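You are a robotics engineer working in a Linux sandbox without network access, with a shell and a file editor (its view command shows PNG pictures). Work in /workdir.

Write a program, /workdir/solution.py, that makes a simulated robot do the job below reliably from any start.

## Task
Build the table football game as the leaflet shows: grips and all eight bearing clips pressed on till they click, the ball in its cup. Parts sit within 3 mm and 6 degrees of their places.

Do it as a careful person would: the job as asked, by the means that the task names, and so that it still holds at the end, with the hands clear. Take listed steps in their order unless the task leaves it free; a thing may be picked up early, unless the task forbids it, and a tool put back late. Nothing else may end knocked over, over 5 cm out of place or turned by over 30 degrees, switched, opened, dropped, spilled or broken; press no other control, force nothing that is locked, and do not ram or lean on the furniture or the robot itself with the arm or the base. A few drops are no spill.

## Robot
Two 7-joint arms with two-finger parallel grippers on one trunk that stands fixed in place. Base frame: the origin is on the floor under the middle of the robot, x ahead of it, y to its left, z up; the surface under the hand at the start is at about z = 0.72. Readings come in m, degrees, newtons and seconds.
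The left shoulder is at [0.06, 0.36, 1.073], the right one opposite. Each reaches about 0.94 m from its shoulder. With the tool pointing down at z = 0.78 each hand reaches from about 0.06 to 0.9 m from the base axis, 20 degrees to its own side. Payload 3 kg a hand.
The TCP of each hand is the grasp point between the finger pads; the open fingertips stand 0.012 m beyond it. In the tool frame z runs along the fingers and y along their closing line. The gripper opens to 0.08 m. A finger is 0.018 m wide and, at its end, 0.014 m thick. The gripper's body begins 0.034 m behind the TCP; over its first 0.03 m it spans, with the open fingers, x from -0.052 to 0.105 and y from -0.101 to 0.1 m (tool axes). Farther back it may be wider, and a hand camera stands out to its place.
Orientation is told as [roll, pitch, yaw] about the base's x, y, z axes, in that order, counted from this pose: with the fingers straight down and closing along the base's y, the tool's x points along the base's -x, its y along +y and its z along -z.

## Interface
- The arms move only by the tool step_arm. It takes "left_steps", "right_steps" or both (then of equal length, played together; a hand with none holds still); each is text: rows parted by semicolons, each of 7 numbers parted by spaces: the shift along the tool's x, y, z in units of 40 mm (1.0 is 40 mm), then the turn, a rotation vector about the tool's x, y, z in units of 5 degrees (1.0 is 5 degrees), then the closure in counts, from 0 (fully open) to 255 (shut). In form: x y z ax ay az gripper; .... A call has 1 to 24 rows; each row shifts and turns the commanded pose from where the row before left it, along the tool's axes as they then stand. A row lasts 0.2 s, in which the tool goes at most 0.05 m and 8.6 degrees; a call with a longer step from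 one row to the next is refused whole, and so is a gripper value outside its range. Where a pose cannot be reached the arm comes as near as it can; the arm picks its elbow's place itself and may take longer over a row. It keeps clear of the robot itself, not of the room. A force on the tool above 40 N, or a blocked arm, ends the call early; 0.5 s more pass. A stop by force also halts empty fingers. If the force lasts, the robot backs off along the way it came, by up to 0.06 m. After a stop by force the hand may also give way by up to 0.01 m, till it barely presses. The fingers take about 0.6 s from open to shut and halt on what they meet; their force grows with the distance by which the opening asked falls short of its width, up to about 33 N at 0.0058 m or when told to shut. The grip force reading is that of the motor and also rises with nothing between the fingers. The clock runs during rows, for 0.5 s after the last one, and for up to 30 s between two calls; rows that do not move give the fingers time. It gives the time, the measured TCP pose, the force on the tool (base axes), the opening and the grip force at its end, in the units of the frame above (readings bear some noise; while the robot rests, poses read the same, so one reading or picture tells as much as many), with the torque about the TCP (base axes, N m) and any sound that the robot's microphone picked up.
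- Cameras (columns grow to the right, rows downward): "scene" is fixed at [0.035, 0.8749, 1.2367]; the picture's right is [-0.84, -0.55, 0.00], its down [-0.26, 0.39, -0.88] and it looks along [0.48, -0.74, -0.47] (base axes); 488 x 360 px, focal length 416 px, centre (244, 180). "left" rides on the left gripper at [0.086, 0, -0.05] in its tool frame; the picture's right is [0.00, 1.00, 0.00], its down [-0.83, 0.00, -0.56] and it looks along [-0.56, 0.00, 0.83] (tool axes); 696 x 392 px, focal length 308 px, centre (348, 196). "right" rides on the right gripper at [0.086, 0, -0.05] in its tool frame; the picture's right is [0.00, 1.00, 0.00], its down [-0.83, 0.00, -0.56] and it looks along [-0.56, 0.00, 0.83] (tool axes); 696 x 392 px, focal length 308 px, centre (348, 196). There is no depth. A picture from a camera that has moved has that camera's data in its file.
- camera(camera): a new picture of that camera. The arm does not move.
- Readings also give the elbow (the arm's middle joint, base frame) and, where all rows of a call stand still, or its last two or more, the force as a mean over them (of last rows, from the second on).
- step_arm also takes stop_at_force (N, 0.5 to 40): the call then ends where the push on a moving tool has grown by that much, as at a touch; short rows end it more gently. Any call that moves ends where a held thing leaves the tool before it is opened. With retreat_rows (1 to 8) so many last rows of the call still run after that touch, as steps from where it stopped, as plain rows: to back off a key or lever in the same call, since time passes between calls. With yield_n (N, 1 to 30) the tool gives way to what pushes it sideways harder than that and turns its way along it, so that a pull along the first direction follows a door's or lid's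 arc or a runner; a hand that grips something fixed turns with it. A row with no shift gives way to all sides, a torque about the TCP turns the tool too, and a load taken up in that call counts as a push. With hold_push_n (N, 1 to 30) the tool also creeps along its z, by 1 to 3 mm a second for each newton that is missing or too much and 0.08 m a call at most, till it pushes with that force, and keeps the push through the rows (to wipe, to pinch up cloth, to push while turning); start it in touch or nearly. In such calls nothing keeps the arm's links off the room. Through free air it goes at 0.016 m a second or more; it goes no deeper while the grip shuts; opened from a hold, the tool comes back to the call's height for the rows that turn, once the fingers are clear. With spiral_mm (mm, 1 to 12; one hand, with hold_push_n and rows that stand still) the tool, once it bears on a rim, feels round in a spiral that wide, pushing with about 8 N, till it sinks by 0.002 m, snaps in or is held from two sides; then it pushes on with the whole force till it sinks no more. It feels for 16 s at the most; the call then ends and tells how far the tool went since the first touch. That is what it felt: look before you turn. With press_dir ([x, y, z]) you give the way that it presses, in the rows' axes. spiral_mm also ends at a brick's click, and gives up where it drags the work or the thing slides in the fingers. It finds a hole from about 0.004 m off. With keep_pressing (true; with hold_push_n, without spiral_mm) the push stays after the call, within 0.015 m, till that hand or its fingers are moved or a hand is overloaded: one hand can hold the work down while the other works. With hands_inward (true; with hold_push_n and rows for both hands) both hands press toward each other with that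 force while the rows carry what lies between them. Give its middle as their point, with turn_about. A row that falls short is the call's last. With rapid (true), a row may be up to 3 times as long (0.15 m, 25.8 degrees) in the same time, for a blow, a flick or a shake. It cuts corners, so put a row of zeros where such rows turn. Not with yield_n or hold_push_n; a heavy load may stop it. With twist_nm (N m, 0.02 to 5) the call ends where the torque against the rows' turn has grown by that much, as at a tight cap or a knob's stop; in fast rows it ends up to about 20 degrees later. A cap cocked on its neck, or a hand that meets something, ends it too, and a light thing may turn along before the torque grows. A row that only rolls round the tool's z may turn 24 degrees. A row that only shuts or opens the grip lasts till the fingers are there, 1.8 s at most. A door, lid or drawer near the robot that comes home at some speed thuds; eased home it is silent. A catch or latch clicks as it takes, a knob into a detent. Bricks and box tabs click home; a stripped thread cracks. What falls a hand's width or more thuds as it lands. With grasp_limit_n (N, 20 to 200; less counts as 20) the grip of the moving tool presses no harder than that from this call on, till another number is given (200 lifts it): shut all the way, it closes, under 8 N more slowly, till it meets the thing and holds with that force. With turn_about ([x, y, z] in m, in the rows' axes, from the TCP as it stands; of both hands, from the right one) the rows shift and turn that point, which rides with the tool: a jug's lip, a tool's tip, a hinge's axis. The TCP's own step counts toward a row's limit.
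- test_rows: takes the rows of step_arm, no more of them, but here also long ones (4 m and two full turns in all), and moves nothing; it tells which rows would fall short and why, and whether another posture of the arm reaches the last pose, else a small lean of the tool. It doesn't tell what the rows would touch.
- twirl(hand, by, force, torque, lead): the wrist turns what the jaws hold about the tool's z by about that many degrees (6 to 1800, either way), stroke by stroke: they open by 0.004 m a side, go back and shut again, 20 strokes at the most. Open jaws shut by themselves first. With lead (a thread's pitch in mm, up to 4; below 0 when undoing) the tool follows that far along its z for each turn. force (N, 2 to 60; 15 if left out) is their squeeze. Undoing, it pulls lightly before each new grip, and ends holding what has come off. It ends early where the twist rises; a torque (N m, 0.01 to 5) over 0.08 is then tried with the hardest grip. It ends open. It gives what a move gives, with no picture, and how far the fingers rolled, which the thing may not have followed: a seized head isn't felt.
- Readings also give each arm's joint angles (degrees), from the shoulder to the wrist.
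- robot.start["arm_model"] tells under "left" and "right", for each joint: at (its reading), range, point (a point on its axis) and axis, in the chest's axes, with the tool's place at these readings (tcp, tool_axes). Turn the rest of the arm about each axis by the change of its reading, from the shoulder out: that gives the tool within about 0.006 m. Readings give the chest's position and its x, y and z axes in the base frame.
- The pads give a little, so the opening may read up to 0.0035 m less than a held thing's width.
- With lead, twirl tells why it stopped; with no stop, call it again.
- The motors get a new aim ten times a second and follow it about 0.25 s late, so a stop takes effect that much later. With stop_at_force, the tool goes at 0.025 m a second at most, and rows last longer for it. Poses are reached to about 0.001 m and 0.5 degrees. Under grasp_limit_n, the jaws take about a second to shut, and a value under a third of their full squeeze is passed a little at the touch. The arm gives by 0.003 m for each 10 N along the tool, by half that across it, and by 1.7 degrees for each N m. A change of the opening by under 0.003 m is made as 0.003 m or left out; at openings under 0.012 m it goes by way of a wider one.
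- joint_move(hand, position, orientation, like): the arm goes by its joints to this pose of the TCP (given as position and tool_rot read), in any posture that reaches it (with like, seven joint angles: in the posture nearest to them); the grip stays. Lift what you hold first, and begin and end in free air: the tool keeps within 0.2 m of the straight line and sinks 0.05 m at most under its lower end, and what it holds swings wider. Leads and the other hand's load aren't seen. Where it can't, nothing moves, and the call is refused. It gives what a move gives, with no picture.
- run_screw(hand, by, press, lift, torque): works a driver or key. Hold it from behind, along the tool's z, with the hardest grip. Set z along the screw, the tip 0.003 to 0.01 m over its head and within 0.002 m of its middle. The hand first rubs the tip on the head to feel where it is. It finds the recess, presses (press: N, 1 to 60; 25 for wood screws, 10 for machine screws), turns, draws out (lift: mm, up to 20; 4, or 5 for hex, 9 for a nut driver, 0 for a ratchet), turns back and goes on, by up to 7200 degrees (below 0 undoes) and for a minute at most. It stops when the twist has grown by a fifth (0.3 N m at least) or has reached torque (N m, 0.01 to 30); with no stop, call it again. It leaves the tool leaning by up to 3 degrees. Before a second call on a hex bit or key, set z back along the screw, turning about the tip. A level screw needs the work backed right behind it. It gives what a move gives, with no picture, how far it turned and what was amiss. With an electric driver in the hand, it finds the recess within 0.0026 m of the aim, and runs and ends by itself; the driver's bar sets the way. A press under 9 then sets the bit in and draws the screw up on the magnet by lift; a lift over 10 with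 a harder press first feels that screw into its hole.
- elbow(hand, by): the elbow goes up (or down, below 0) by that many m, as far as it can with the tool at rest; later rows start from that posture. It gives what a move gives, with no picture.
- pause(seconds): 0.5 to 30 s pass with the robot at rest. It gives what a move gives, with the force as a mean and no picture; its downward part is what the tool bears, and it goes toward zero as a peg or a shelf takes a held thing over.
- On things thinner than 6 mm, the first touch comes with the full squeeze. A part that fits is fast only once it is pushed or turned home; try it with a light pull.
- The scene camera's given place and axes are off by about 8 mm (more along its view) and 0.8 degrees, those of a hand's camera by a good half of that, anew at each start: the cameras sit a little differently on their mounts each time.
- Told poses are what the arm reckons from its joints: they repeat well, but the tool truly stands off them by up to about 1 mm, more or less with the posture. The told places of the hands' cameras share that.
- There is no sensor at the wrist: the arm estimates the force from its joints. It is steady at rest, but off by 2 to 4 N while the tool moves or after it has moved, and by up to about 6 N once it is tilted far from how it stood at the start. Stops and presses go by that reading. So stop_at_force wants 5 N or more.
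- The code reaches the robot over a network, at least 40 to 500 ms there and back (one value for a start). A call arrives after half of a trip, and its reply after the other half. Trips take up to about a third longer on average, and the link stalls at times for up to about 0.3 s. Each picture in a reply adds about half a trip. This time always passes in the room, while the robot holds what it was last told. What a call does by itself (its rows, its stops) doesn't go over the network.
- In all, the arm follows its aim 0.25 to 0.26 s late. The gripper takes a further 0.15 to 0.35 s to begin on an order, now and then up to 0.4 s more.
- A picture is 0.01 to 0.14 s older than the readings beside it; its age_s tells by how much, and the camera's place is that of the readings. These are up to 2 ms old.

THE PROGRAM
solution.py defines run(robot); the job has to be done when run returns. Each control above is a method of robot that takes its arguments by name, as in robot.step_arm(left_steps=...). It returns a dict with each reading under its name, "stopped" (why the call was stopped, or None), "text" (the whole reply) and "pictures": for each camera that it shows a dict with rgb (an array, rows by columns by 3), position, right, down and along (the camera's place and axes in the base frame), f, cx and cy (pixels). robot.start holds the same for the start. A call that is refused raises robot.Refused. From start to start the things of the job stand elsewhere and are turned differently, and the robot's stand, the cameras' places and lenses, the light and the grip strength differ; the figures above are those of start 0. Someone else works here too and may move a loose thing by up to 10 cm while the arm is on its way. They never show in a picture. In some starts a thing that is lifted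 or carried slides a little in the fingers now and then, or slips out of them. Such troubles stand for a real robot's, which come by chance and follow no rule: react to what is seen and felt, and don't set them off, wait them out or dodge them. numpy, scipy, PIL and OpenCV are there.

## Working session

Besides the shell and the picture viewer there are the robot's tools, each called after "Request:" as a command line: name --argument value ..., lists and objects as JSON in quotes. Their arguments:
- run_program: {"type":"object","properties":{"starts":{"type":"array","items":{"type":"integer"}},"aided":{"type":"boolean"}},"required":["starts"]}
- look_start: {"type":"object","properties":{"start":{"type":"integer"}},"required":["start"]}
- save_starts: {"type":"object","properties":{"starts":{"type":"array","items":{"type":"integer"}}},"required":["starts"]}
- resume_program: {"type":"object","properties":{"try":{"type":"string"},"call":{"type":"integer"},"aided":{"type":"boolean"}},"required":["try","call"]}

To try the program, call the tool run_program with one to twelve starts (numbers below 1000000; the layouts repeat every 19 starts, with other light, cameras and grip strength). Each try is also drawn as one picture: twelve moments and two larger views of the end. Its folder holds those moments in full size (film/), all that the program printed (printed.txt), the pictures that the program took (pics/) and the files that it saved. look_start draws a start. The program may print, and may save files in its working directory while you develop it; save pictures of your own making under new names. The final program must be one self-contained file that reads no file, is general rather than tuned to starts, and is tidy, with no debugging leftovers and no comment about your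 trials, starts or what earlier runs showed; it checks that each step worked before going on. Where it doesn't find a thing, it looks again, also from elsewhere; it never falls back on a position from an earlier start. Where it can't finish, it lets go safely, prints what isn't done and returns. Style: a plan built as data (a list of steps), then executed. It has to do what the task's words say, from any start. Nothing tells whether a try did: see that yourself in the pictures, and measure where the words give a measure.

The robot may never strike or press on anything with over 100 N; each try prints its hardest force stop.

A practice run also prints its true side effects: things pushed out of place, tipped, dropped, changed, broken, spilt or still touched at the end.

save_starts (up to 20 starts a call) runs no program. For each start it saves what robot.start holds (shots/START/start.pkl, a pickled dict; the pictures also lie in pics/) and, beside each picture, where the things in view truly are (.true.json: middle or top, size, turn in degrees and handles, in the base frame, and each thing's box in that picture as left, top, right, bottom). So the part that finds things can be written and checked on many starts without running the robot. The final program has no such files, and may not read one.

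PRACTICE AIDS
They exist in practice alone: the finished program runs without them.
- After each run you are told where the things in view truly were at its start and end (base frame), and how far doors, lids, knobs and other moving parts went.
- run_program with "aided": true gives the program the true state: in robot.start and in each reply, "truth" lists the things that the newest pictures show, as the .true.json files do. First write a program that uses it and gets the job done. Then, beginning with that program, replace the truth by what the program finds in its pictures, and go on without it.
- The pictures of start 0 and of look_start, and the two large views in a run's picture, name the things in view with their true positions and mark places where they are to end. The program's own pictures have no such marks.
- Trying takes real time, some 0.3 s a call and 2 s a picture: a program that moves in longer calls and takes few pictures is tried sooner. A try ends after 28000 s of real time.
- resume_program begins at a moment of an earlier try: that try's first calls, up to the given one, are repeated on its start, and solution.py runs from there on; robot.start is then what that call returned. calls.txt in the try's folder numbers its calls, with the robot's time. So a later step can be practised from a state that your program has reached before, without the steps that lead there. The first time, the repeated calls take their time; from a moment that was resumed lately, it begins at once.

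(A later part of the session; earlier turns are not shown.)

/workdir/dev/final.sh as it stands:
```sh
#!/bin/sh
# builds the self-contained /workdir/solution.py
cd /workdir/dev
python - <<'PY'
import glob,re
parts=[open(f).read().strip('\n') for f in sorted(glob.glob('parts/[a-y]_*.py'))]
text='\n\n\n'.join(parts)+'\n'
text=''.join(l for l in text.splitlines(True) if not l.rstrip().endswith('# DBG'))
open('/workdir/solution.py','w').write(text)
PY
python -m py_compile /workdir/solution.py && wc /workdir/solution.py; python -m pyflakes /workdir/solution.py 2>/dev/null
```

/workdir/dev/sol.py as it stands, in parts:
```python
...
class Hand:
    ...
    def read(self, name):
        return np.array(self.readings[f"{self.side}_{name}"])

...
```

Request:
run_program --starts '[421,426,428,431,432,433,434,435,436,437,438,439]' --aided true

```text
start 421: the program ran to its end; ended at 1607 s after 868 calls; force stops 0; side effects: none; picture: runs/037_start421/film.png
truly, at the start (base frame, m): table football frame middle [0.583, -0.048, 0.763], turned -96.0 degrees; keeper rod middle [0.64, -0.438, 0.763], turned 90.0 degrees; striker rod middle [0.7, -0.438, 0.763], turned -90.0 degrees; red goal middle [0.477, -0.498, 0.744], turned 109.0 degrees; striker rod middle [0.64, 0.258, 0.763], turned 90.0 degrees; keeper rod middle [0.7, 0.258, 0.763], turned -90.0 degrees; blue goal middle [0.568, 0.13, 0.744], turned -12.0 degrees; game ball middle [0.424, 0.195, 0.73], turned -159.0 degrees; rod grip middle [0.461, -0.275, 0.73], turned 140.0 degrees; rod grip middle [0.524, -0.406, 0.73], turned 132.0 degrees; bearing clip middle [0.546, -0.26, 0.729], turned 42.0 degrees; bearing clip middle [0.506, -0.308, 0.729], turned -12.0 degrees; bearing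 clip middle [0.386, -0.351, 0.729], turned -89.0 degrees; bearing clip middle [0.542, -0.204, 0.729], turned -84.0 degrees; rod grip middle [0.492, 0.191, 0.73], turned -37.0 degrees; rod grip middle [0.6, 0.263, 0.73], turned -45.0 degrees
truly, at the end (base frame, m): table football frame middle [0.583, -0.047, 0.763], turned -96.0 degrees; keeper rod middle [0.482, -0.054, 0.771], turned -6.0 degrees; striker rod middle [0.614, -0.068, 0.771], turned 173.0 degrees; red goal middle [0.431, -0.035, 0.757], turned 84.0 degrees; striker rod middle [0.55, -0.035, 0.771], turned 176.0 degrees; keeper rod middle [0.683, -0.048, 0.771], turned 174.0 degrees; blue goal middle [0.734, -0.066, 0.757], turned -96.0 degrees; game ball middle [0.592, 0.039, 0.811], turned -75.0 degrees; rod grip middle [0.6, -0.206, 0.782], turned 174.0 degrees; rod grip middle [0.467, -0.192, 0.782], turned -6.0 degrees; bearing clip middle [0.539, -0.137, 0.796], turned -96.0 degrees; bearing clip middle [0.691, 0.03, 0.796], turned -96.0 degrees; bearing clip middle [0.607, -0.144, 0.796], turned -96.0 degrees; bearing clip middle [0.474, -0.131, 0.796], turned 84.0 degrees; rod grip middle [0.564, 0.103, 0.782], turned -8.0 degrees; rod grip middle [0.698, 0.09, 0.782], turned 174.0 degrees
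CORNER grip [ 0.788 -0.045] 0.055
press blue grip on the blue keeper rod: TEST DROP grip
built
calls 868 t 1607 cpu 191 real 2061

start 426: the program ran to its end; ended at 1418 s after 913 calls; force stops 0; side effects: none; picture: runs/037_start426/film.png
truly, at the start (base frame, m): table football frame middle [0.667, 0.011, 0.763], turned -90.0 degrees; keeper rod middle [0.69, -0.338, 0.763], turned 90.0 degrees; striker rod middle [0.75, -0.338, 0.763], turned -90.0 degrees; red goal middle [0.69, -0.138, 0.744], turned 29.0 degrees; striker rod middle [0.69, 0.358, 0.763], turned 90.0 degrees; keeper rod middle [0.75, 0.358, 0.763], turned -90.0 degrees; blue goal middle [0.551, 0.211, 0.744], turned -21.0 degrees; game ball middle [0.488, 0.512, 0.73], turned -177.0 degrees; rod grip middle [0.564, -0.307, 0.73], turned 110.0 degrees; rod grip middle [0.631, -0.289, 0.73], turned 145.0 degrees; bearing clip middle [0.534, -0.391, 0.729], turned -68.0 degrees; bearing clip middle [0.483, -0.441, 0.729], turned -45.0 degrees; bearing clip middle [0.827, -0.156, 0.729], turned -49.0 degrees; bearing clip middle [0.577, -0.127, 0.729], turned 31.0 degrees; rod grip middle [0.605, 0.294, 0.73], turned -34.0 degrees; rod grip middle [0.578, 0.413, 0.73], turned 0.0 degrees
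truly, at the end (base frame, m): table football frame middle [0.602, 0.009, 0.763], turned -91.0 degrees; keeper rod middle [0.502, -0.006, 0.771], turned -1.0 degrees; striker rod middle [0.637, -0.006, 0.771], turned 179.0 degrees; red goal middle [0.451, 0.008, 0.757], turned 89.0 degrees; striker rod middle [0.569, 0.02, 0.771], turned -1.0 degrees; keeper rod middle [0.703, 0.018, 0.771], turned -1.0 degrees; blue goal middle [0.755, 0.005, 0.757], turned -91.0 degrees; game ball middle [0.604, 0.097, 0.811], turned -43.0 degrees; rod grip middle [0.635, -0.145, 0.782], turned -1.0 degrees; rod grip middle [0.5, -0.145, 0.782], turned 0.0 degrees; bearing clip middle [0.635, -0.085, 0.796], turned -91.0 degrees; bearing clip middle [0.701, -0.086, 0.796], turned -90.0 degrees; bearing clip middle [0.567, -0.085, 0.796], turned -90.0 degrees; bearing clip middle [0.501, -0.084, 0.796], turned -90.0 degrees; rod grip middle [0.57, 0.159, 0.782], turned -1.0 degrees; bearing clip middle [0.703, 0.096, 0.796], turned 89.0 degrees
CORNER grip [0.856 0.058] 0.031
press blue grip on the blue keeper rod: TEST DROP grip
built
calls 913 t 1418 cpu 209 real 1690

start 428: the program ran to its end; ended at 1310 s after 879 calls; force stops 0; side effects: none; picture: runs/037_start428/film.png
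truly, at the start (base frame, m): table football frame middle [0.548, -0.055, 0.763], turned -86.0 degrees; keeper rod middle [0.59, -0.388, 0.763], turned 90.0 degrees; striker rod middle [0.65, -0.388, 0.763], turned -90.0 degrees; red goal middle [0.438, -0.254, 0.744], turned 177.0 degrees; striker rod middle [0.59, 0.308, 0.763], turned 90.0 degrees; keeper rod middle [0.65, 0.308, 0.763], turned -90.0 degrees; blue goal middle [0.738, 0.201, 0.744], turned -160.0 degrees; game ball middle [0.382, 0.149, 0.73], turned -84.0 degrees; rod grip middle [0.522, -0.345, 0.73], turned 146.0 degrees; bearing clip middle [0.331, -0.138, 0.729], turned -55.0 degrees; bearing clip middle [0.33, -0.208, 0.729], turned 119.0 degrees; bearing clip middle [0.398, -0.449, 0.729], turned 52.0 degrees; rod grip middle [0.479, 0.26, 0.73], turned -44.0 degrees; rod grip middle [0.495, 0.367, 0.73], turned -34.0 degrees; bearing clip middle [0.323, 0.061, 0.729], turned -92.0 degrees; bearing clip middle [0.588, 0.137, 0.729], turned -163.0 degrees
truly, at the end (base frame, m): table football frame middle [0.509, -0.055, 0.763], turned -87.0 degrees; keeper rod middle [0.41, -0.076, 0.771], turned 3.0 degrees; striker rod middle [0.544, -0.071, 0.771], turned 12.0 degrees; red goal middle [0.358, -0.065, 0.757], turned 93.0 degrees; striker rod middle [0.475, -0.049, 0.771], turned -177.0 degrees; keeper rod middle [0.609, -0.041, 0.771], turned -177.0 degrees; blue goal middle [0.661, -0.051, 0.757], turned -87.0 degrees; game ball middle [0.506, 0.032, 0.811], turned -83.0 degrees; rod grip middle [0.551, -0.21, 0.782], turned 4.0 degrees; rod grip middle [0.417, -0.215, 0.782], turned -177.0 degrees; bearing clip middle [0.548, -0.148, 0.796], turned 93.0 degrees; bearing clip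 middle [0.414, -0.154, 0.796], turned 93.0 degrees; bearing clip middle [0.605, 0.037, 0.796], turned 93.0 degrees; bearing clip middle [0.48, -0.151, 0.796], turned 93.0 degrees; rod grip middle [0.469, 0.09, 0.782], turned 2.0 degrees; rod grip middle [0.602, 0.098, 0.782], turned 3.0 degrees
CORNER grip [ 0.742 -0.023] 0.04
press blue grip on the blue keeper rod: TEST DROP grip
built
calls 879 t 1310 cpu 181 real 1798

start 431: the program ran to its end; ended at 2125 s after 1131 calls; force stops 0; side effects: none; picture: runs/037_start431/film.png
truly, at the start (base frame, m): table football frame middle [0.639, 0.001, 0.763], turned -87.0 degrees; keeper rod middle [0.69, -0.338, 0.763], turned 90.0 degrees; striker rod middle [0.75, -0.338, 0.763], turned -90.0 degrees; red goal middle [0.821, -0.154, 0.744], turned 100.0 degrees; striker rod middle [0.69, 0.358, 0.763], turned 90.0 degrees; keeper rod middle [0.75, 0.358, 0.763], turned -90.0 degrees; blue goal middle [0.679, 0.165, 0.744], turned 161.0 degrees; game ball middle [0.591, 0.485, 0.73], turned -80.0 degrees; rod grip middle [0.56, -0.239, 0.73], turned 172.0 degrees; rod grip middle [0.62, -0.36, 0.73], turned 159.0 degrees; bearing clip middle [0.568, -0.148, 0.729], turned 164.0 degrees; bearing clip middle [0.731, -0.154, 0.729], turned 84.0 degrees; bearing clip middle [0.426, -0.252, 0.729], turned 16.0 degrees; bearing clip middle [0.457, -0.15, 0.729], turned -129.0 degrees; rod grip middle [0.569, 0.331, 0.73], turned -66.0 degrees; rod grip middle [0.502, 0.305, 0.73], turned -41.0 degrees
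truly, at the end (base frame, m): table football frame middle [0.598, -0.043, 0.763], turned -88.0 degrees; keeper rod middle [0.498, -0.063, 0.771], turned 2.0 degrees; striker rod middle [0.632, -0.059, 0.771], turned 2.0 degrees; red goal middle [0.446, -0.05, 0.757], turned 92.0 degrees; striker rod middle [0.563, -0.035, 0.771], turned -178.0 degrees; keeper rod middle [0.698, -0.031, 0.771], turned -178.0 degrees; blue goal middle [0.75, -0.042, 0.757], turned -88.0 degrees; game ball middle [0.595, 0.044, 0.811], turned -169.0 degrees; rod grip middle [0.502, -0.202, 0.782], turned 2.0 degrees; rod grip middle [0.636, -0.198, 0.782], turned 2.0 degrees; bearing clip middle [0.501, -0.14, 0.796], turned 91.0 degrees; bearing clip middle [0.635, -0.136, 0.796], turned -89.0 degrees; bearing clip middle [0.567, -0.138, 0.796], turned 92.0 degrees; bearing clip middle [0.7, -0.134, 0.796], turned 92.0 degrees; rod grip middle [0.694, 0.108, 0.782], turned -178.0 degrees; rod grip middle [0.559, 0.104, 0.782], turned -177.0 degrees
make room: the fingers did not shut on the grip as they should
lower blue goal: the left hand fell short by 1 mm (stopped in row 3 (left hand): the held thing left the tool; the commanded pose is now the measured one)
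CORNER grip [0.834 0.038] 0.042
press blue grip on the blue keeper rod: TEST DROP grip
press blue grip on the blue keeper rod: the left arm was stopped: stopped (left hand): the held thing left the tool; the commanded pose is now the measured one
built
calls 1131 t 2125 cpu 308 real 2166

start 432: the program ran to its end; ended at 1409 s after 806 calls; force stops 0; side effects: none; picture: runs/037_start432/film.png
truly, at the start (base frame, m): table football frame middle [0.606, -0.079, 0.763], turned -91.0 degrees; keeper rod middle [0.69, -0.438, 0.763], turned 90.0 degrees; striker rod middle [0.75, -0.438, 0.763], turned -90.0 degrees; red goal middle [0.739, -0.236, 0.744], turned 3.0 degrees; striker rod middle [0.69, 0.258, 0.763], turned 90.0 degrees; keeper rod middle [0.75, 0.258, 0.763], turned -90.0 degrees; blue goal middle [0.549, 0.093, 0.744], turned 164.0 degrees; game ball middle [0.458, 0.189, 0.73], turned -148.0 degrees; rod grip middle [0.601, -0.396, 0.73], turned 177.0 degrees; rod grip middle [0.527, -0.513, 0.73], turned 122.0 degrees; bearing clip middle [0.818, -0.266, 0.729], turned 90.0 degrees; bearing clip middle [0.484, -0.277, 0.729], turned -170.0 degrees; bearing clip middle [0.652, -0.256, 0.729], turned -72.0 degrees; bearing clip middle [0.58, -0.458, 0.729], turned 142.0 degrees; rod grip middle [0.625, 0.216, 0.73], turned -47.0 degrees; rod grip middle [0.569, 0.176, 0.73], turned -44.0 degrees
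truly, at the end (base frame, m): table football frame middle [0.601, -0.074, 0.763], turned -91.0 degrees; keeper rod middle [0.498, -0.087, 0.771], turned 179.0 degrees; striker rod middle [0.633, -0.089, 0.771], turned 179.0 degrees; red goal middle [0.449, -0.075, 0.757], turned 89.0 degrees; striker rod middle [0.565, -0.066, 0.771], turned 179.0 degrees; keeper rod middle [0.702, -0.067, 0.771], turned 28.0 degrees; blue goal middle [0.754, -0.08, 0.757], turned -91.0 degrees; game ball middle [0.458, 0.189, 0.73], turned -148.0 degrees; rod grip middle [0.633, -0.228, 0.782], turned -1.0 degrees; rod grip middle [0.498, -0.226, 0.782], turned 153.0 degrees; bearing clip middle [0.703, 0.012, 0.796], turned -91.0 degrees; bearing clip middle [0.5, -0.167, 0.796], turned 89.0 degrees; bearing clip middle [0.566, -0.168, 0.796], turned 89.0 degrees; bearing clip middle [0.634, -0.169, 0.796], turned -91.0 degrees; rod grip middle [0.854, -0.06, 0.746], turned 11.0 degrees; rod grip middle [0.569, 0.073, 0.782], turned -1.0 degrees
CORNER grip [ 0.821 -0.062] 0.085
press blue grip on the blue keeper rod: TEST DROP grip
press blue grip on the blue keeper rod: there is no room to take the grip
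press blue grip on the blue keeper rod: there is no room to take the grip
press blue grip on the blue keeper rod: there is no room to take the grip
press blue grip on the blue keeper rod: there is no room to take the grip
press blue grip on the blue keeper rod: there is no room to take the grip
GAVE UP at 20 press blue grip on the blue keeper rod
calls 806 t 1408 cpu 258 real 2007

start 433: the program ran to its end; ended at 1337 s after 831 calls; force stops 0; side effects: none; picture: runs/037_start433/film.png
truly, at the start (base frame, m): table football frame middle [0.478, -0.113, 0.763], turned -91.0 degrees; keeper rod middle [0.54, -0.438, 0.763], turned 90.0 degrees; striker rod middle [0.6, -0.438, 0.763], turned -90.0 degrees; red goal middle [0.657, -0.278, 0.744], turned -72.0 degrees; striker rod middle [0.54, 0.258, 0.763], turned 90.0 degrees; keeper rod middle [0.6, 0.258, 0.763], turned -90.0 degrees; blue goal middle [0.663, 0.23, 0.744], turned -136.0 degrees; game ball middle [0.293, 0.366, 0.73], turned 71.0 degrees; rod grip middle [0.334, -0.337, 0.73], turned -174.0 degrees; rod grip middle [0.402, -0.529, 0.73], turned 111.0 degrees; bearing clip middle [0.437, 0.025, 0.729], turned 69.0 degrees; bearing clip middle [0.468, -0.374, 0.729], turned -69.0 degrees; bearing clip middle [0.44, -0.317, 0.729], turned -121.0 degrees; bearing clip middle [0.317, -0.467, 0.729], turned 4.0 degrees; rod grip middle [0.487, 0.24, 0.73], turned -29.0 degrees; rod grip middle [0.461, 0.344, 0.73], turned 1.0 degrees
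truly, at the end (base frame, m): table football frame middle [0.439, -0.112, 0.763], turned -92.0 degrees; keeper rod middle [0.338, -0.124, 0.771], turned -2.0 degrees; striker rod middle [0.472, -0.13, 0.771], turned 178.0 degrees; red goal middle [0.286, -0.111, 0.757], turned 88.0 degrees; striker rod middle [0.405, -0.103, 0.771], turned -2.0 degrees; keeper rod middle [0.539, -0.106, 0.771], turned 178.0 degrees; blue goal middle [0.591, -0.12, 0.757], turned -92.0 degrees; game ball middle [0.441, -0.025, 0.811], turned 69.0 degrees; rod grip middle [0.334, -0.263, 0.782], turned -2.0 degrees; rod grip middle [0.468, -0.269, 0.782], turned -2.0 degrees; bearing clip middle [0.541, -0.027, 0.796], turned -92.0 degrees; bearing clip middle [0.336, -0.204, 0.796], turned 88.0 degrees; bearing clip middle [0.402, -0.205, 0.796], turned -92.0 degrees; bearing clip middle [0.47, -0.207, 0.796], turned 88.0 degrees; rod grip middle [0.41, 0.036, 0.782], turned 178.0 degrees; rod grip middle [0.544, 0.033, 0.782], turned 178.0 degrees
CORNER grip [ 0.681 -0.093] 0.051
press blue grip on the blue keeper rod: TEST DROP grip
built
calls 831 t 1336 cpu 172 real 1690

start 434: the program ran to its end; ended at 1804 s after 1098 calls; force stops 0; side effects: none; picture: runs/037_start434/film.png
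truly, at the start (base frame, m): table football frame middle [0.545, -0.003, 0.763], turned -102.0 degrees; keeper rod middle [0.59, -0.388, 0.763], turned 90.0 degrees; striker rod middle [0.65, -0.388, 0.763], turned -90.0 degrees; red goal middle [0.361, -0.436, 0.744], turned 130.0 degrees; striker rod middle [0.59, 0.308, 0.763], turned 90.0 degrees; keeper rod middle [0.65, 0.308, 0.763], turned -90.0 degrees; blue goal middle [0.387, 0.201, 0.744], turned 2.0 degrees; game ball middle [0.465, 0.455, 0.73], turned 139.0 degrees; rod grip middle [0.536, -0.282, 0.73], turned 164.0 degrees; rod grip middle [0.537, -0.42, 0.73], turned 173.0 degrees; bearing clip middle [0.376, -0.186, 0.729], turned 137.0 degrees; bearing clip middle [0.433, -0.408, 0.729], turned -121.0 degrees; bearing clip middle [0.564, -0.208, 0.729], turned -156.0 degrees; rod grip middle [0.542, 0.227, 0.73], turned -46.0 degrees; rod grip middle [0.504, 0.354, 0.73], turned -32.0 degrees; bearing clip middle [0.454, 0.285, 0.729], turned 118.0 degrees
truly, at the end (base frame, m): table football frame middle [0.545, -0.005, 0.763], turned -102.0 degrees; keeper rod middle [0.444, 0.001, 0.771], turned -12.0 degrees; striker rod middle [0.574, -0.03, 0.771], turned 168.0 degrees; red goal middle [0.396, 0.023, 0.757], turned 78.0 degrees; striker rod middle [0.514, 0.013, 0.771], turned 168.0 degrees; keeper rod middle [0.645, -0.017, 0.771], turned 168.0 degrees; blue goal middle [0.693, -0.04, 0.757], turned -102.0 degrees; game ball middle [0.563, 0.082, 0.811], turned -54.0 degrees; rod grip middle [0.414, -0.135, 0.782], turned -12.0 degrees; rod grip middle [0.545, -0.166, 0.782], turned -12.0 degrees; bearing clip middle [0.427, -0.076, 0.796], turned 78.0 degrees; bearing clip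 middle [0.661, 0.06, 0.796], turned -102.0 degrees; bearing clip middle [0.492, -0.09, 0.796], turned 78.0 degrees; bearing clip middle [0.596, 0.074, 0.796], turned -102.0 degrees; rod grip middle [0.674, 0.119, 0.782], turned -13.0 degrees; rod grip middle [0.543, 0.149, 0.782], turned 168.0 degrees
press clip on the blue striker rod at the wall without the cup: the right arm was stopped: stopped (right hand): the held thing left the tool; the commanded pose is now the measured one
CORNER clip [0.752 0.007] 0.049
press clip on the blue keeper rod at the wall without the cup: TEST DROP clip
press clip on the blue keeper rod at the wall without the cup: the left arm was stopped: stopped (left hand): the held thing left the tool; the commanded pose is now the measured one
press clip on the blue keeper rod at the wall without the cup: joint_move was refused: it found no way there; nothing moved
built
calls 1098 t 1804 cpu 324 real 2002

start 435: the program ran to its end; ended at 1807 s after 1120 calls; force stops 0; side effects: none; picture: runs/037_start435/film.png
truly, at the start (base frame, m): table football frame middle [0.57, 0.01, 0.763], turned -78.0 degrees; keeper rod middle [0.64, -0.338, 0.763], turned 90.0 degrees; striker rod middle [0.7, -0.338, 0.763], turned -90.0 degrees; red goal middle [0.551, -0.285, 0.744], turned -61.0 degrees; striker rod middle [0.64, 0.358, 0.763], turned 90.0 degrees; keeper rod middle [0.7, 0.358, 0.763], turned -90.0 degrees; blue goal middle [0.796, 0.247, 0.744], turned -71.0 degrees; game ball middle [0.458, 0.543, 0.73], turned -27.0 degrees; rod grip middle [0.476, -0.198, 0.73], turned 114.0 degrees; rod grip middle [0.476, -0.352, 0.73], turned 167.0 degrees; bearing clip middle [0.576, -0.214, 0.729],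 turned 74.0 degrees; bearing clip middle [0.419, -0.418, 0.729], turned 146.0 degrees; bearing clip middle [0.767, -0.172, 0.729], turned -98.0 degrees; bearing clip middle [0.455, -0.279, 0.729], turned 0.0 degrees; rod grip middle [0.548, 0.315, 0.73], turned -38.0 degrees; rod grip middle [0.525, 0.41, 0.73], turned -27.0 degrees
truly, at the end (base frame, m): table football frame middle [0.572, 0.01, 0.763], turned -78.0 degrees; keeper rod middle [0.478, -0.027, 0.771], turned 12.0 degrees; striker rod middle [0.609, 0.001, 0.771], turned -168.0 degrees; red goal middle [0.424, -0.026, 0.757], turned 102.0 degrees; striker rod middle [0.538, 0.012, 0.771], turned -168.0 degrees; keeper rod middle [0.668, 0.041, 0.771], turned -168.0 degrees; blue goal middle [0.722, 0.039, 0.757], turned -78.0 degrees; game ball middle [0.554, 0.097, 0.811], turned 125.0 degrees; rod grip middle [0.507, -0.163, 0.782], turned -168.0 degrees; rod grip middle [0.638, -0.134, 0.782], turned -168.0 degrees; bearing clip middle [0.559, -0.089, 0.796], turned -77.0 degrees; bearing clip middle [0.626, -0.075, 0.796], turned 103.0 degrees; bearing clip middle [0.587, 0.103, 0.796], turned -78.0 degrees; bearing clip middle [0.495, -0.103, 0.796], turned -77.0 degrees; rod grip middle [0.508, 0.148, 0.782], turned 10.0 degrees; rod grip middle [0.639, 0.177, 0.782], turned 12.0 degrees
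lower blue goal: the left arm was stopped: stopped (left hand): the held thing left the tool; the commanded pose is now the measured one
lower blue goal: the fingers did not shut on the goal as they should
CORNER grip [0.757 0.109] 0.051
press blue grip on the blue keeper rod: TEST DROP grip
press blue grip on the blue keeper rod: the left hand fell short by 2 mm (stopped in row 3 (left hand): the held thing left the tool; the commanded pose is now the measured one)
built
calls 1120 t 1807 cpu 300 real 2179

start 436: the program ran to its end; ended at 1652 s after 1040 calls; force stops 0; side effects: none; picture: runs/037_start436/film.png
truly, at the start (base frame, m): table football frame middle [0.619, 0.03, 0.763], turned -87.0 degrees; keeper rod middle [0.69, -0.288, 0.763], turned 90.0 degrees; striker rod middle [0.75, -0.288, 0.763], turned -90.0 degrees; red goal middle [0.536, -0.324, 0.744], turned -159.0 degrees; striker rod middle [0.69, 0.408, 0.763], turned 90.0 degrees; keeper rod middle [0.75, 0.408, 0.763], turned -90.0 degrees; blue goal middle [0.662, 0.205, 0.744], turned 118.0 degrees; game ball middle [0.552, 0.269, 0.73], turned 6.0 degrees; rod grip middle [0.628, -0.207, 0.73], turned 157.0 degrees; rod grip middle [0.634, -0.386, 0.73], turned 141.0 degrees; bearing clip middle [0.644, -0.122, 0.729], turned -11.0 degrees; bearing clip middle [0.581, -0.161, 0.729], turned -51.0 degrees; bearing clip middle [0.479, -0.189, 0.729], turned -152.0 degrees; bearing clip middle [0.565, -0.235, 0.729], turned 58.0 degrees; rod grip middle [0.608, 0.375, 0.73], turned -25.0 degrees; rod grip middle [0.514, 0.383, 0.73], turned -53.0 degrees
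truly, at the end (base frame, m): table football frame middle [0.595, 0.0, 0.763], turned -87.0 degrees; keeper rod middle [0.496, -0.023, 0.771], turned -177.0 degrees; striker rod middle [0.629, -0.015, 0.771], turned 3.0 degrees; red goal middle [0.444, -0.011, 0.757], turned 93.0 degrees; striker rod middle [0.56, 0.007, 0.771], turned -177.0 degrees; keeper rod middle [0.694, 0.016, 0.771], turned -177.0 degrees; blue goal middle [0.747, 0.006, 0.757], turned -87.0 degrees; game ball middle [0.59, 0.088, 0.811], turned 143.0 degrees; rod grip middle [0.504, -0.162, 0.782], turned -177.0 degrees; rod grip middle [0.637, -0.154, 0.782], turned 6.0 degrees; bearing clip middle [0.5, -0.099, 0.796], turned 93.0 degrees; bearing clip middle [0.49, 0.082, 0.796], turned -87.0 degrees; bearing clip middle [0.566, -0.096, 0.796], turned 93.0 degrees; bearing clip middle [0.69, 0.093, 0.796], turned -87.0 degrees; rod grip middle [0.552, 0.146, 0.782], turned -1.0 degrees; rod grip middle [0.687, 0.155, 0.782], turned -177.0 degrees
CORNER clip [0.827 0.079] 0.063
press clip on the blue keeper rod at the wall without the cup: TEST DROP clip
built
calls 1040 t 1652 cpu 226 real 2258

start 437: the program ran to its end; ended at 1559 s after 1004 calls; force stops 0; side effects: none; picture: runs/037_start437/film.png
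truly, at the start (base frame, m): table football frame middle [0.498, 0.045, 0.763], turned -91.0 degrees; keeper rod middle [0.54, -0.338, 0.763], turned 90.0 degrees; striker rod middle [0.6, -0.338, 0.763], turned -90.0 degrees; red goal middle [0.587, -0.155, 0.744], turned 88.0 degrees; striker rod middle [0.54, 0.358, 0.763], turned 90.0 degrees; keeper rod middle [0.6, 0.358, 0.763], turned -90.0 degrees; blue goal middle [0.391, 0.344, 0.744], turned 151.0 degrees; game ball middle [0.695, 0.374, 0.73], turned 124.0 degrees; rod grip middle [0.448, -0.315, 0.73], turned 137.0 degrees; rod grip middle [0.32, -0.267, 0.73], turned 157.0 degrees; bearing clip middle [0.428, -0.203, 0.729], turned -38.0 degrees; bearing clip middle [0.482, -0.132, 0.729], turned 164.0 degrees; bearing clip middle [0.396, -0.283, 0.729], turned -104.0 degrees; bearing clip middle [0.488, -0.389, 0.729], turned -61.0 degrees; rod grip middle [0.453, 0.271, 0.73], turned -61.0 degrees; rod grip middle [0.427, 0.448, 0.73], turned -55.0 degrees
truly, at the end (base frame, m): table football frame middle [0.436, 0.045, 0.763], turned -92.0 degrees; keeper rod middle [0.335, 0.033, 0.771], turned -2.0 degrees; striker rod middle [0.469, 0.028, 0.771], turned -2.0 degrees; red goal middle [0.284, 0.047, 0.757], turned 88.0 degrees; striker rod middle [0.403, 0.057, 0.771], turned -2.0 degrees; keeper rod middle [0.536, 0.052, 0.771], turned 178.0 degrees; blue goal middle [0.587, 0.036, 0.757], turned -92.0 degrees; game ball middle [0.439, 0.133, 0.811], turned 165.0 degrees; rod grip middle [0.33, -0.106, 0.782], turned -2.0 degrees; rod grip middle [0.464, -0.11, 0.782], turned 176.0 degrees; bearing clip middle [0.473, 0.131, 0.796], turned 88.0 degrees; bearing clip middle [0.539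, 0.129, 0.796], turned -92.0 degrees; bearing clip middle [0.399, -0.048, 0.796], turned -92.0 degrees; bearing clip middle [0.466, -0.051, 0.796], turned 88.0 degrees; rod grip middle [0.408, 0.196, 0.782], turned -2.0 degrees; rod grip middle [0.542, 0.191, 0.782], turned 178.0 degrees
CORNER clip [0.688 0.063] 0.031
press clip on the blue keeper rod at the wall without the cup: TEST DROP clip
built
calls 1004 t 1559 cpu 225 real 1909

start 438: the program ran to its end; ended at 1521 s after 889 calls; force stops 0; side effects: none; picture: runs/037_start438/film.png
truly, at the start (base frame, m): table football frame middle [0.557, -0.084, 0.763], turned -94.0 degrees; keeper rod middle [0.64, -0.438, 0.763], turned 90.0 degrees; striker rod middle [0.7, -0.438, 0.763], turned -90.0 degrees; red goal middle [0.505, -0.257, 0.744], turned 161.0 degrees; striker rod middle [0.64, 0.258, 0.763], turned 90.0 degrees; keeper rod middle [0.7, 0.258, 0.763], turned -90.0 degrees; blue goal middle [0.758, 0.17, 0.744], turned -90.0 degrees; game ball middle [0.47, 0.068, 0.73], turned 70.0 degrees; rod grip middle [0.561, -0.407, 0.73], turned 160.0 degrees; rod grip middle [0.532, -0.524, 0.73], turned 111.0 degrees; bearing clip middle [0.449, -0.397, 0.729], turned -27.0 degrees; bearing clip middle [0.412, -0.278, 0.729], turned -92.0 degrees; bearing clip middle [0.901, -0.352, 0.729], turned 82.0 degrees; bearing clip middle [0.598, -0.554, 0.729], turned -170.0 degrees; rod grip middle [0.41, 0.198, 0.73], turned -41.0 degrees; rod grip middle [0.541, 0.261, 0.73], turned -15.0 degrees
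truly, at the end (base frame, m): table football frame middle [0.555, -0.164, 0.763], turned -94.0 degrees; keeper rod middle [0.454, -0.175, 0.771], turned -4.0 degrees; striker rod middle [0.587, -0.184, 0.771], turned 176.0 degrees; red goal middle [0.404, -0.157, 0.757], turned 86.0 degrees; striker rod middle [0.522, -0.153, 0.771], turned -4.0 degrees; keeper rod middle [0.656, -0.161, 0.771], turned 176.0 degrees; blue goal middle [0.706, -0.176, 0.757], turned -94.0 degrees; game ball middle [0.56, -0.076, 0.811], turned 130.0 degrees; rod grip middle [0.445, -0.314, 0.782], turned -4.0 degrees; rod grip middle [0.579, -0.322, 0.782], turned 176.0 degrees; bearing clip middle [0.449, -0.252, 0.796], turned -94.0 degrees; bearing clip middle [0.515, -0.256, 0.796], turned 86.0 degrees; bearing clip middle [0.66, -0.083, 0.796], turned -93.0 degrees; bearing clip middle [0.583, -0.26, 0.796], turned -94.0 degrees; rod grip middle [0.53, -0.015, 0.782], turned 177.0 degrees; rod grip middle [0.665, -0.022, 0.782], turned 177.0 degrees
CORNER ball [0.565 0.036] 0.069
place ball: TEST DROP ball
built
calls 889 t 1521 cpu 177 real 1951

start 439: the program ran to its end; ended at 1486 s after 854 calls; force stops 0; side effects: none; picture: runs/037_start439/film.png
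truly, at the start (base frame, m): table football frame middle [0.565, -0.026, 0.763], turned -93.0 degrees; keeper rod middle [0.64, -0.388, 0.763], turned 90.0 degrees; striker rod middle [0.7, -0.388, 0.763], turned -90.0 degrees; red goal middle [0.756, -0.321, 0.744], turned -44.0 degrees; striker rod middle [0.64, 0.308, 0.763], turned 90.0 degrees; keeper rod middle [0.7, 0.308, 0.763], turned -90.0 degrees; blue goal middle [0.565, 0.136, 0.744], turned 26.0 degrees; game ball middle [0.581, 0.328, 0.73], turned -62.0 degrees; rod grip middle [0.411, -0.298, 0.73], turned 170.0 degrees; rod grip middle [0.517, -0.374, 0.73], turned -175.0 degrees; bearing clip middle [0.548, -0.183, 0.729], turned 38.0 degrees; bearing clip middle [0.485, -0.441, 0.729], turned 73.0 degrees; bearing clip middle [0.62, -0.204, 0.729], turned 124.0 degrees; bearing clip middle [0.473, -0.503, 0.729], turned -123.0 degrees; rod grip middle [0.52, 0.285, 0.73], turned -51.0 degrees; rod grip middle [0.446, 0.226, 0.73], turned -37.0 degrees
truly, at the end (base frame, m): table football frame middle [0.524, -0.027, 0.763], turned -93.0 degrees; keeper rod middle [0.423, -0.039, 0.771], turned -3.0 degrees; striker rod middle [0.557, -0.046, 0.771], turned 177.0 degrees; red goal middle [0.372, -0.022, 0.757], turned 86.0 degrees; striker rod middle [0.491, -0.016, 0.771], turned 177.0 degrees; keeper rod middle [0.625, -0.024, 0.771], turned 177.0 degrees; blue goal middle [0.676, -0.04, 0.757], turned -94.0 degrees; game ball middle [0.529, 0.06, 0.811], turned -110.0 degrees; rod grip middle [0.415, -0.178, 0.782], turned 176.0 degrees; rod grip middle [0.549, -0.185, 0.782], turned 175.0 degrees; bearing clip middle [0.485, -0.119, 0.796], turned -93.0 degrees; bearing clip middle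 [0.553, -0.123, 0.796], turned 87.0 degrees; bearing clip middle [0.419, -0.115, 0.796], turned -94.0 degrees; bearing clip middle [0.619, -0.127, 0.796], turned 87.0 degrees; rod grip middle [0.634, 0.115, 0.782], turned 177.0 degrees; rod grip middle [0.499, 0.123, 0.782], turned 177.0 degrees
CORNER clip [ 0.775 -0.068] 0.073
press clip on the blue keeper rod at the wall without the cup: TEST DROP clip
built
calls 854 t 1486 cpu 196 real 1836
```

```bash
cd /workdir; cat solution.py; cp -r dev/parts dev/parts_v037; T=runs/037_start432/trace.txt; n=$(grep -n "TEST DROP" $T | head -1 | cut -d: -f1); tail -n +$n $T | grep -v "^[0-9]" | cut -c1-200 | head -14; python - <<'E'
import cv2,glob,numpy as np
f=sorted(glob.glob('/workdir/runs/037_start432/*exam*.jpg'))[-3:]
ims=[cv2.imread(x) for x in f]; print(f); cv2.imwrite('/tmp/a.png',np.hstack([cv2.resize(i,(600,338)) for i in ims]))
E
```

```text
import sys
sys.path.insert(0,"/workdir/dev")
from drive import drive
def run(robot): drive(robot,corner=True,maxfails=1)
   # TROUBLE press blue grip on the blue keeper rod TEST DROP grip
   # fallen options [0.93, 0.79, 0.79, 0.78, 0.78, 0.59, 0.52, 0.52] 14
   # alike [(2, 0.93, 3), (1, 0.8, -1)]
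   # fallen options [0.91, 0.9, 0.8, 0.8, 0.72, 0.43, 0.43, 0.42] 9
   # alike [(2, 0.91, 0), (1, 0.81, 0)]
   # examined ('grip', 'blue') [0.8539, -0.0602, 0.7452] 2 2 -> [0.8534, -0.0603, 0.7456] 2 0.9053 0.0 | rod grip true[0.6, 0.3, 0.4] tilt137 h56
   # noted 
   # noted clip:0.77@323,186(no)
   # make way 24 []
   # frame 0.97 1039 [0.2, -0.21, 0.3, -2.12, 1.9, -0.16]
   # rod 0.77 72 -0.1mm 0.4deg next 1.0
   # make way 24 []
   # TROUBLE press blue grip on the blue keeper rod there is no room to take the grip
   # noted 
['/workdir/runs/037_start432/v754_exam0.jpg', '/workdir/runs/037_start432/v754_exam1.jpg']
```

View /tmp/a.png

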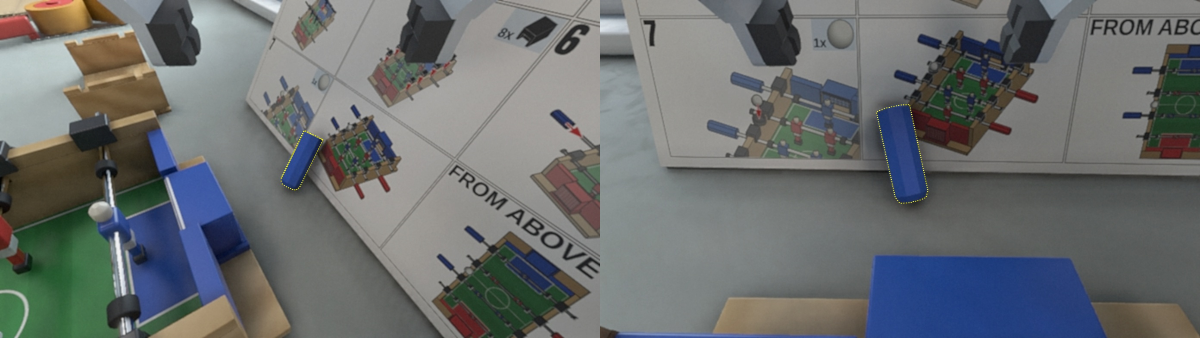

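```bash
cd /workdir && sh dev/final.sh && grep -n "DBG\|truth\|open(\|imwrite\|pickle" solution.py | head; wc solution.py; python -c "import ast;ast.parse(open('solution.py').read())"; cp solution.py dev/solution_038.py
```

```text
  2235  13829 112191 /workdir/solution.py
  2235  13829 112191 solution.py
```

```bash
cd /workdir && sed -n 1,140p solution.py
```

```text
"""Builds the table football game in the leaflet's order: goals, rods, bearing clips, grips, ball.

Every part is a small solid model that is fitted to the hand cameras' pictures. The same models
make a height map against which grasps and paths are checked. Lengths in the models are in mm,
all others in m; poses are 4 x 4 matrices in the base frame unless said otherwise.
"""
from dataclasses import dataclass, replace
from functools import cache, cached_property
from itertools import product

import cv2
import numpy as np
from scipy.optimize import least_squares
from scipy.spatial.transform import Rotation

MM, DEG = 1e-3, np.pi / 180
TABLE = 0.72
SIDES = {"left": 1, "right": -1}


class Trouble(Exception):
    """An action did not work; the step may be tried again."""


class Refusal(Trouble):
    """The robot has refused a call; nothing has moved."""


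# ---------------------------------------------------------------- poses

def pose(position=(0, 0, 0), rotation=np.eye(3)):
    T = np.eye(4)
    T[:3, :3], T[:3, 3] = rotation, position
    return T


def shift(x=0.0, y=0.0, z=0.0):
    return pose((x, y, z))


def raised(T, by):
    return shift(z=by) @ T


def turn(axes, *degrees):
    angles = degrees if len(degrees) > 1 else degrees[0]
    return pose(rotation=Rotation.from_euler(axes, angles, degrees=True).as_matrix())


def inv(T):
    return pose(-T[:3, :3].T @ T[:3, 3], T[:3, :3].T)


def at(T, points):
    return np.asarray(points, float) @ T[:3, :3].T + T[:3, 3]


def nudge(six):
    """The pose of a shift and a rotation vector."""
    return pose(six[:3], Rotation.from_rotvec(six[3:]).as_matrix())


def twist(T):
    return np.r_[T[:3, 3], Rotation.from_matrix(T[:3, :3]).as_rotvec()]


def gap(A, B):
    """Distance (m) and angle (degrees) between two poses."""
    six = twist(inv(A) @ B)
    return np.linalg.norm(six[:3]), np.linalg.norm(six[3:]) / DEG


def heading(T):
    return np.arctan2(T[1, 0] - T[0, 1], T[0, 0] + T[1, 1]) / DEG


def levelled(T):
    """A pose as if it stood flat on the table."""
    return shift(*T[:2, 3], TABLE) @ turn("z", heading(T))


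def about(point, R):
    """The turn R about a point."""
    return pose(point) @ R @ pose(-np.asarray(point))


def ring(radius, count):
    return [(radius * np.cos(angle), radius * np.sin(angle)) for angle in np.arange(count) * 2 * np.pi / count]


DOWN = turn("y", 180)
RESTS = [np.eye(4), turn("x", 90), turn("x", -90), turn("y", 90), turn("y", -90), turn("x", 180)]


def tool(position, yaw=0.0, pitch=0.0):
    return pose(position) @ turn("z", yaw) @ turn("y", pitch) @ DOWN


# ---------------------------------------------------------------- solid models

# The edges of what is "shiny" (steel, goal posts) are not used for fitting.
PAINTS = {"table": (125, 130, 128), "wood": (185, 150, 100), "green": (35, 105, 45), "red": (170, 35, 42),
          "blue": (40, 72, 160), "black": (40, 40, 43), "white": (215, 215, 212), "shiny": (170, 172, 176)}
PAINT = {name: number for number, name in enumerate(PAINTS)}
RGB = np.array(list(PAINTS.values()), float)


class Solid:
    """The convex body between two like polygons."""

    def __init__(self, first, second, paint):
        a, b = np.array(first, float) * MM, np.array(second, float) * MM
        a_next, b_next, n = np.roll(a, -1, 0), np.roll(b, -1, 0), len(a)
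        self.paint = PAINT[paint]
        self.points = np.vstack([a, b])
        self.middle = self.points.mean(0)
        self.radius = np.linalg.norm(self.points - self.middle, axis=1).max()
        lids = [np.cross(p[1] - p[0], p[2] - p[0]) for p in (a, b)]
        normals, on_face = np.vstack([np.cross(a_next - a, b - a), *lids]), np.vstack([a, a[0], b[0]])
        outward = np.sign(((on_face - self.middle) * normals).sum(1))
        self.normals = normals * (outward / np.linalg.norm(normals, axis=1))[:, None]
        self.offsets = (self.normals * on_face).sum(1)
        self.edges = np.vstack([np.stack(ends, 1) for ends in ((a, a_next), (b, b_next), (a, b))])
        k = np.arange(n)
        self.edge_faces = np.c_[np.tile(k, 3), np.r_[np.full(n, n), np.full(n, n + 1), (k - 1) % n]]


class Shape:
    """Solids, a floor whose own edges are not to be seen, and white lines on that floor."""

    def __init__(self, solids, floor=(), lines=(), middle=None):
        lines = np.array(lines, float).reshape(-1, 2, 3) * MM
        aside = np.cross([0, 0, 1], np.diff(lines, axis=1))
        aside *= 1.1 * MM / np.linalg.norm(aside, axis=2, keepdims=True)
        borders = np.vstack([lines + aside, (lines - aside)[:, ::-1]])
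        self.solids = [*solids, *floor]
        self.points = np.vstack([s.points for s in solids])
        self.middle = (self.points.min(0) + self.points.max(0)) / 2 if middle is None else middle
        self.edges = np.vstack([s.edges for s in solids] + [borders])
        self.edge_normals = np.vstack([s.normals[s.edge_faces] for s in solids]
```

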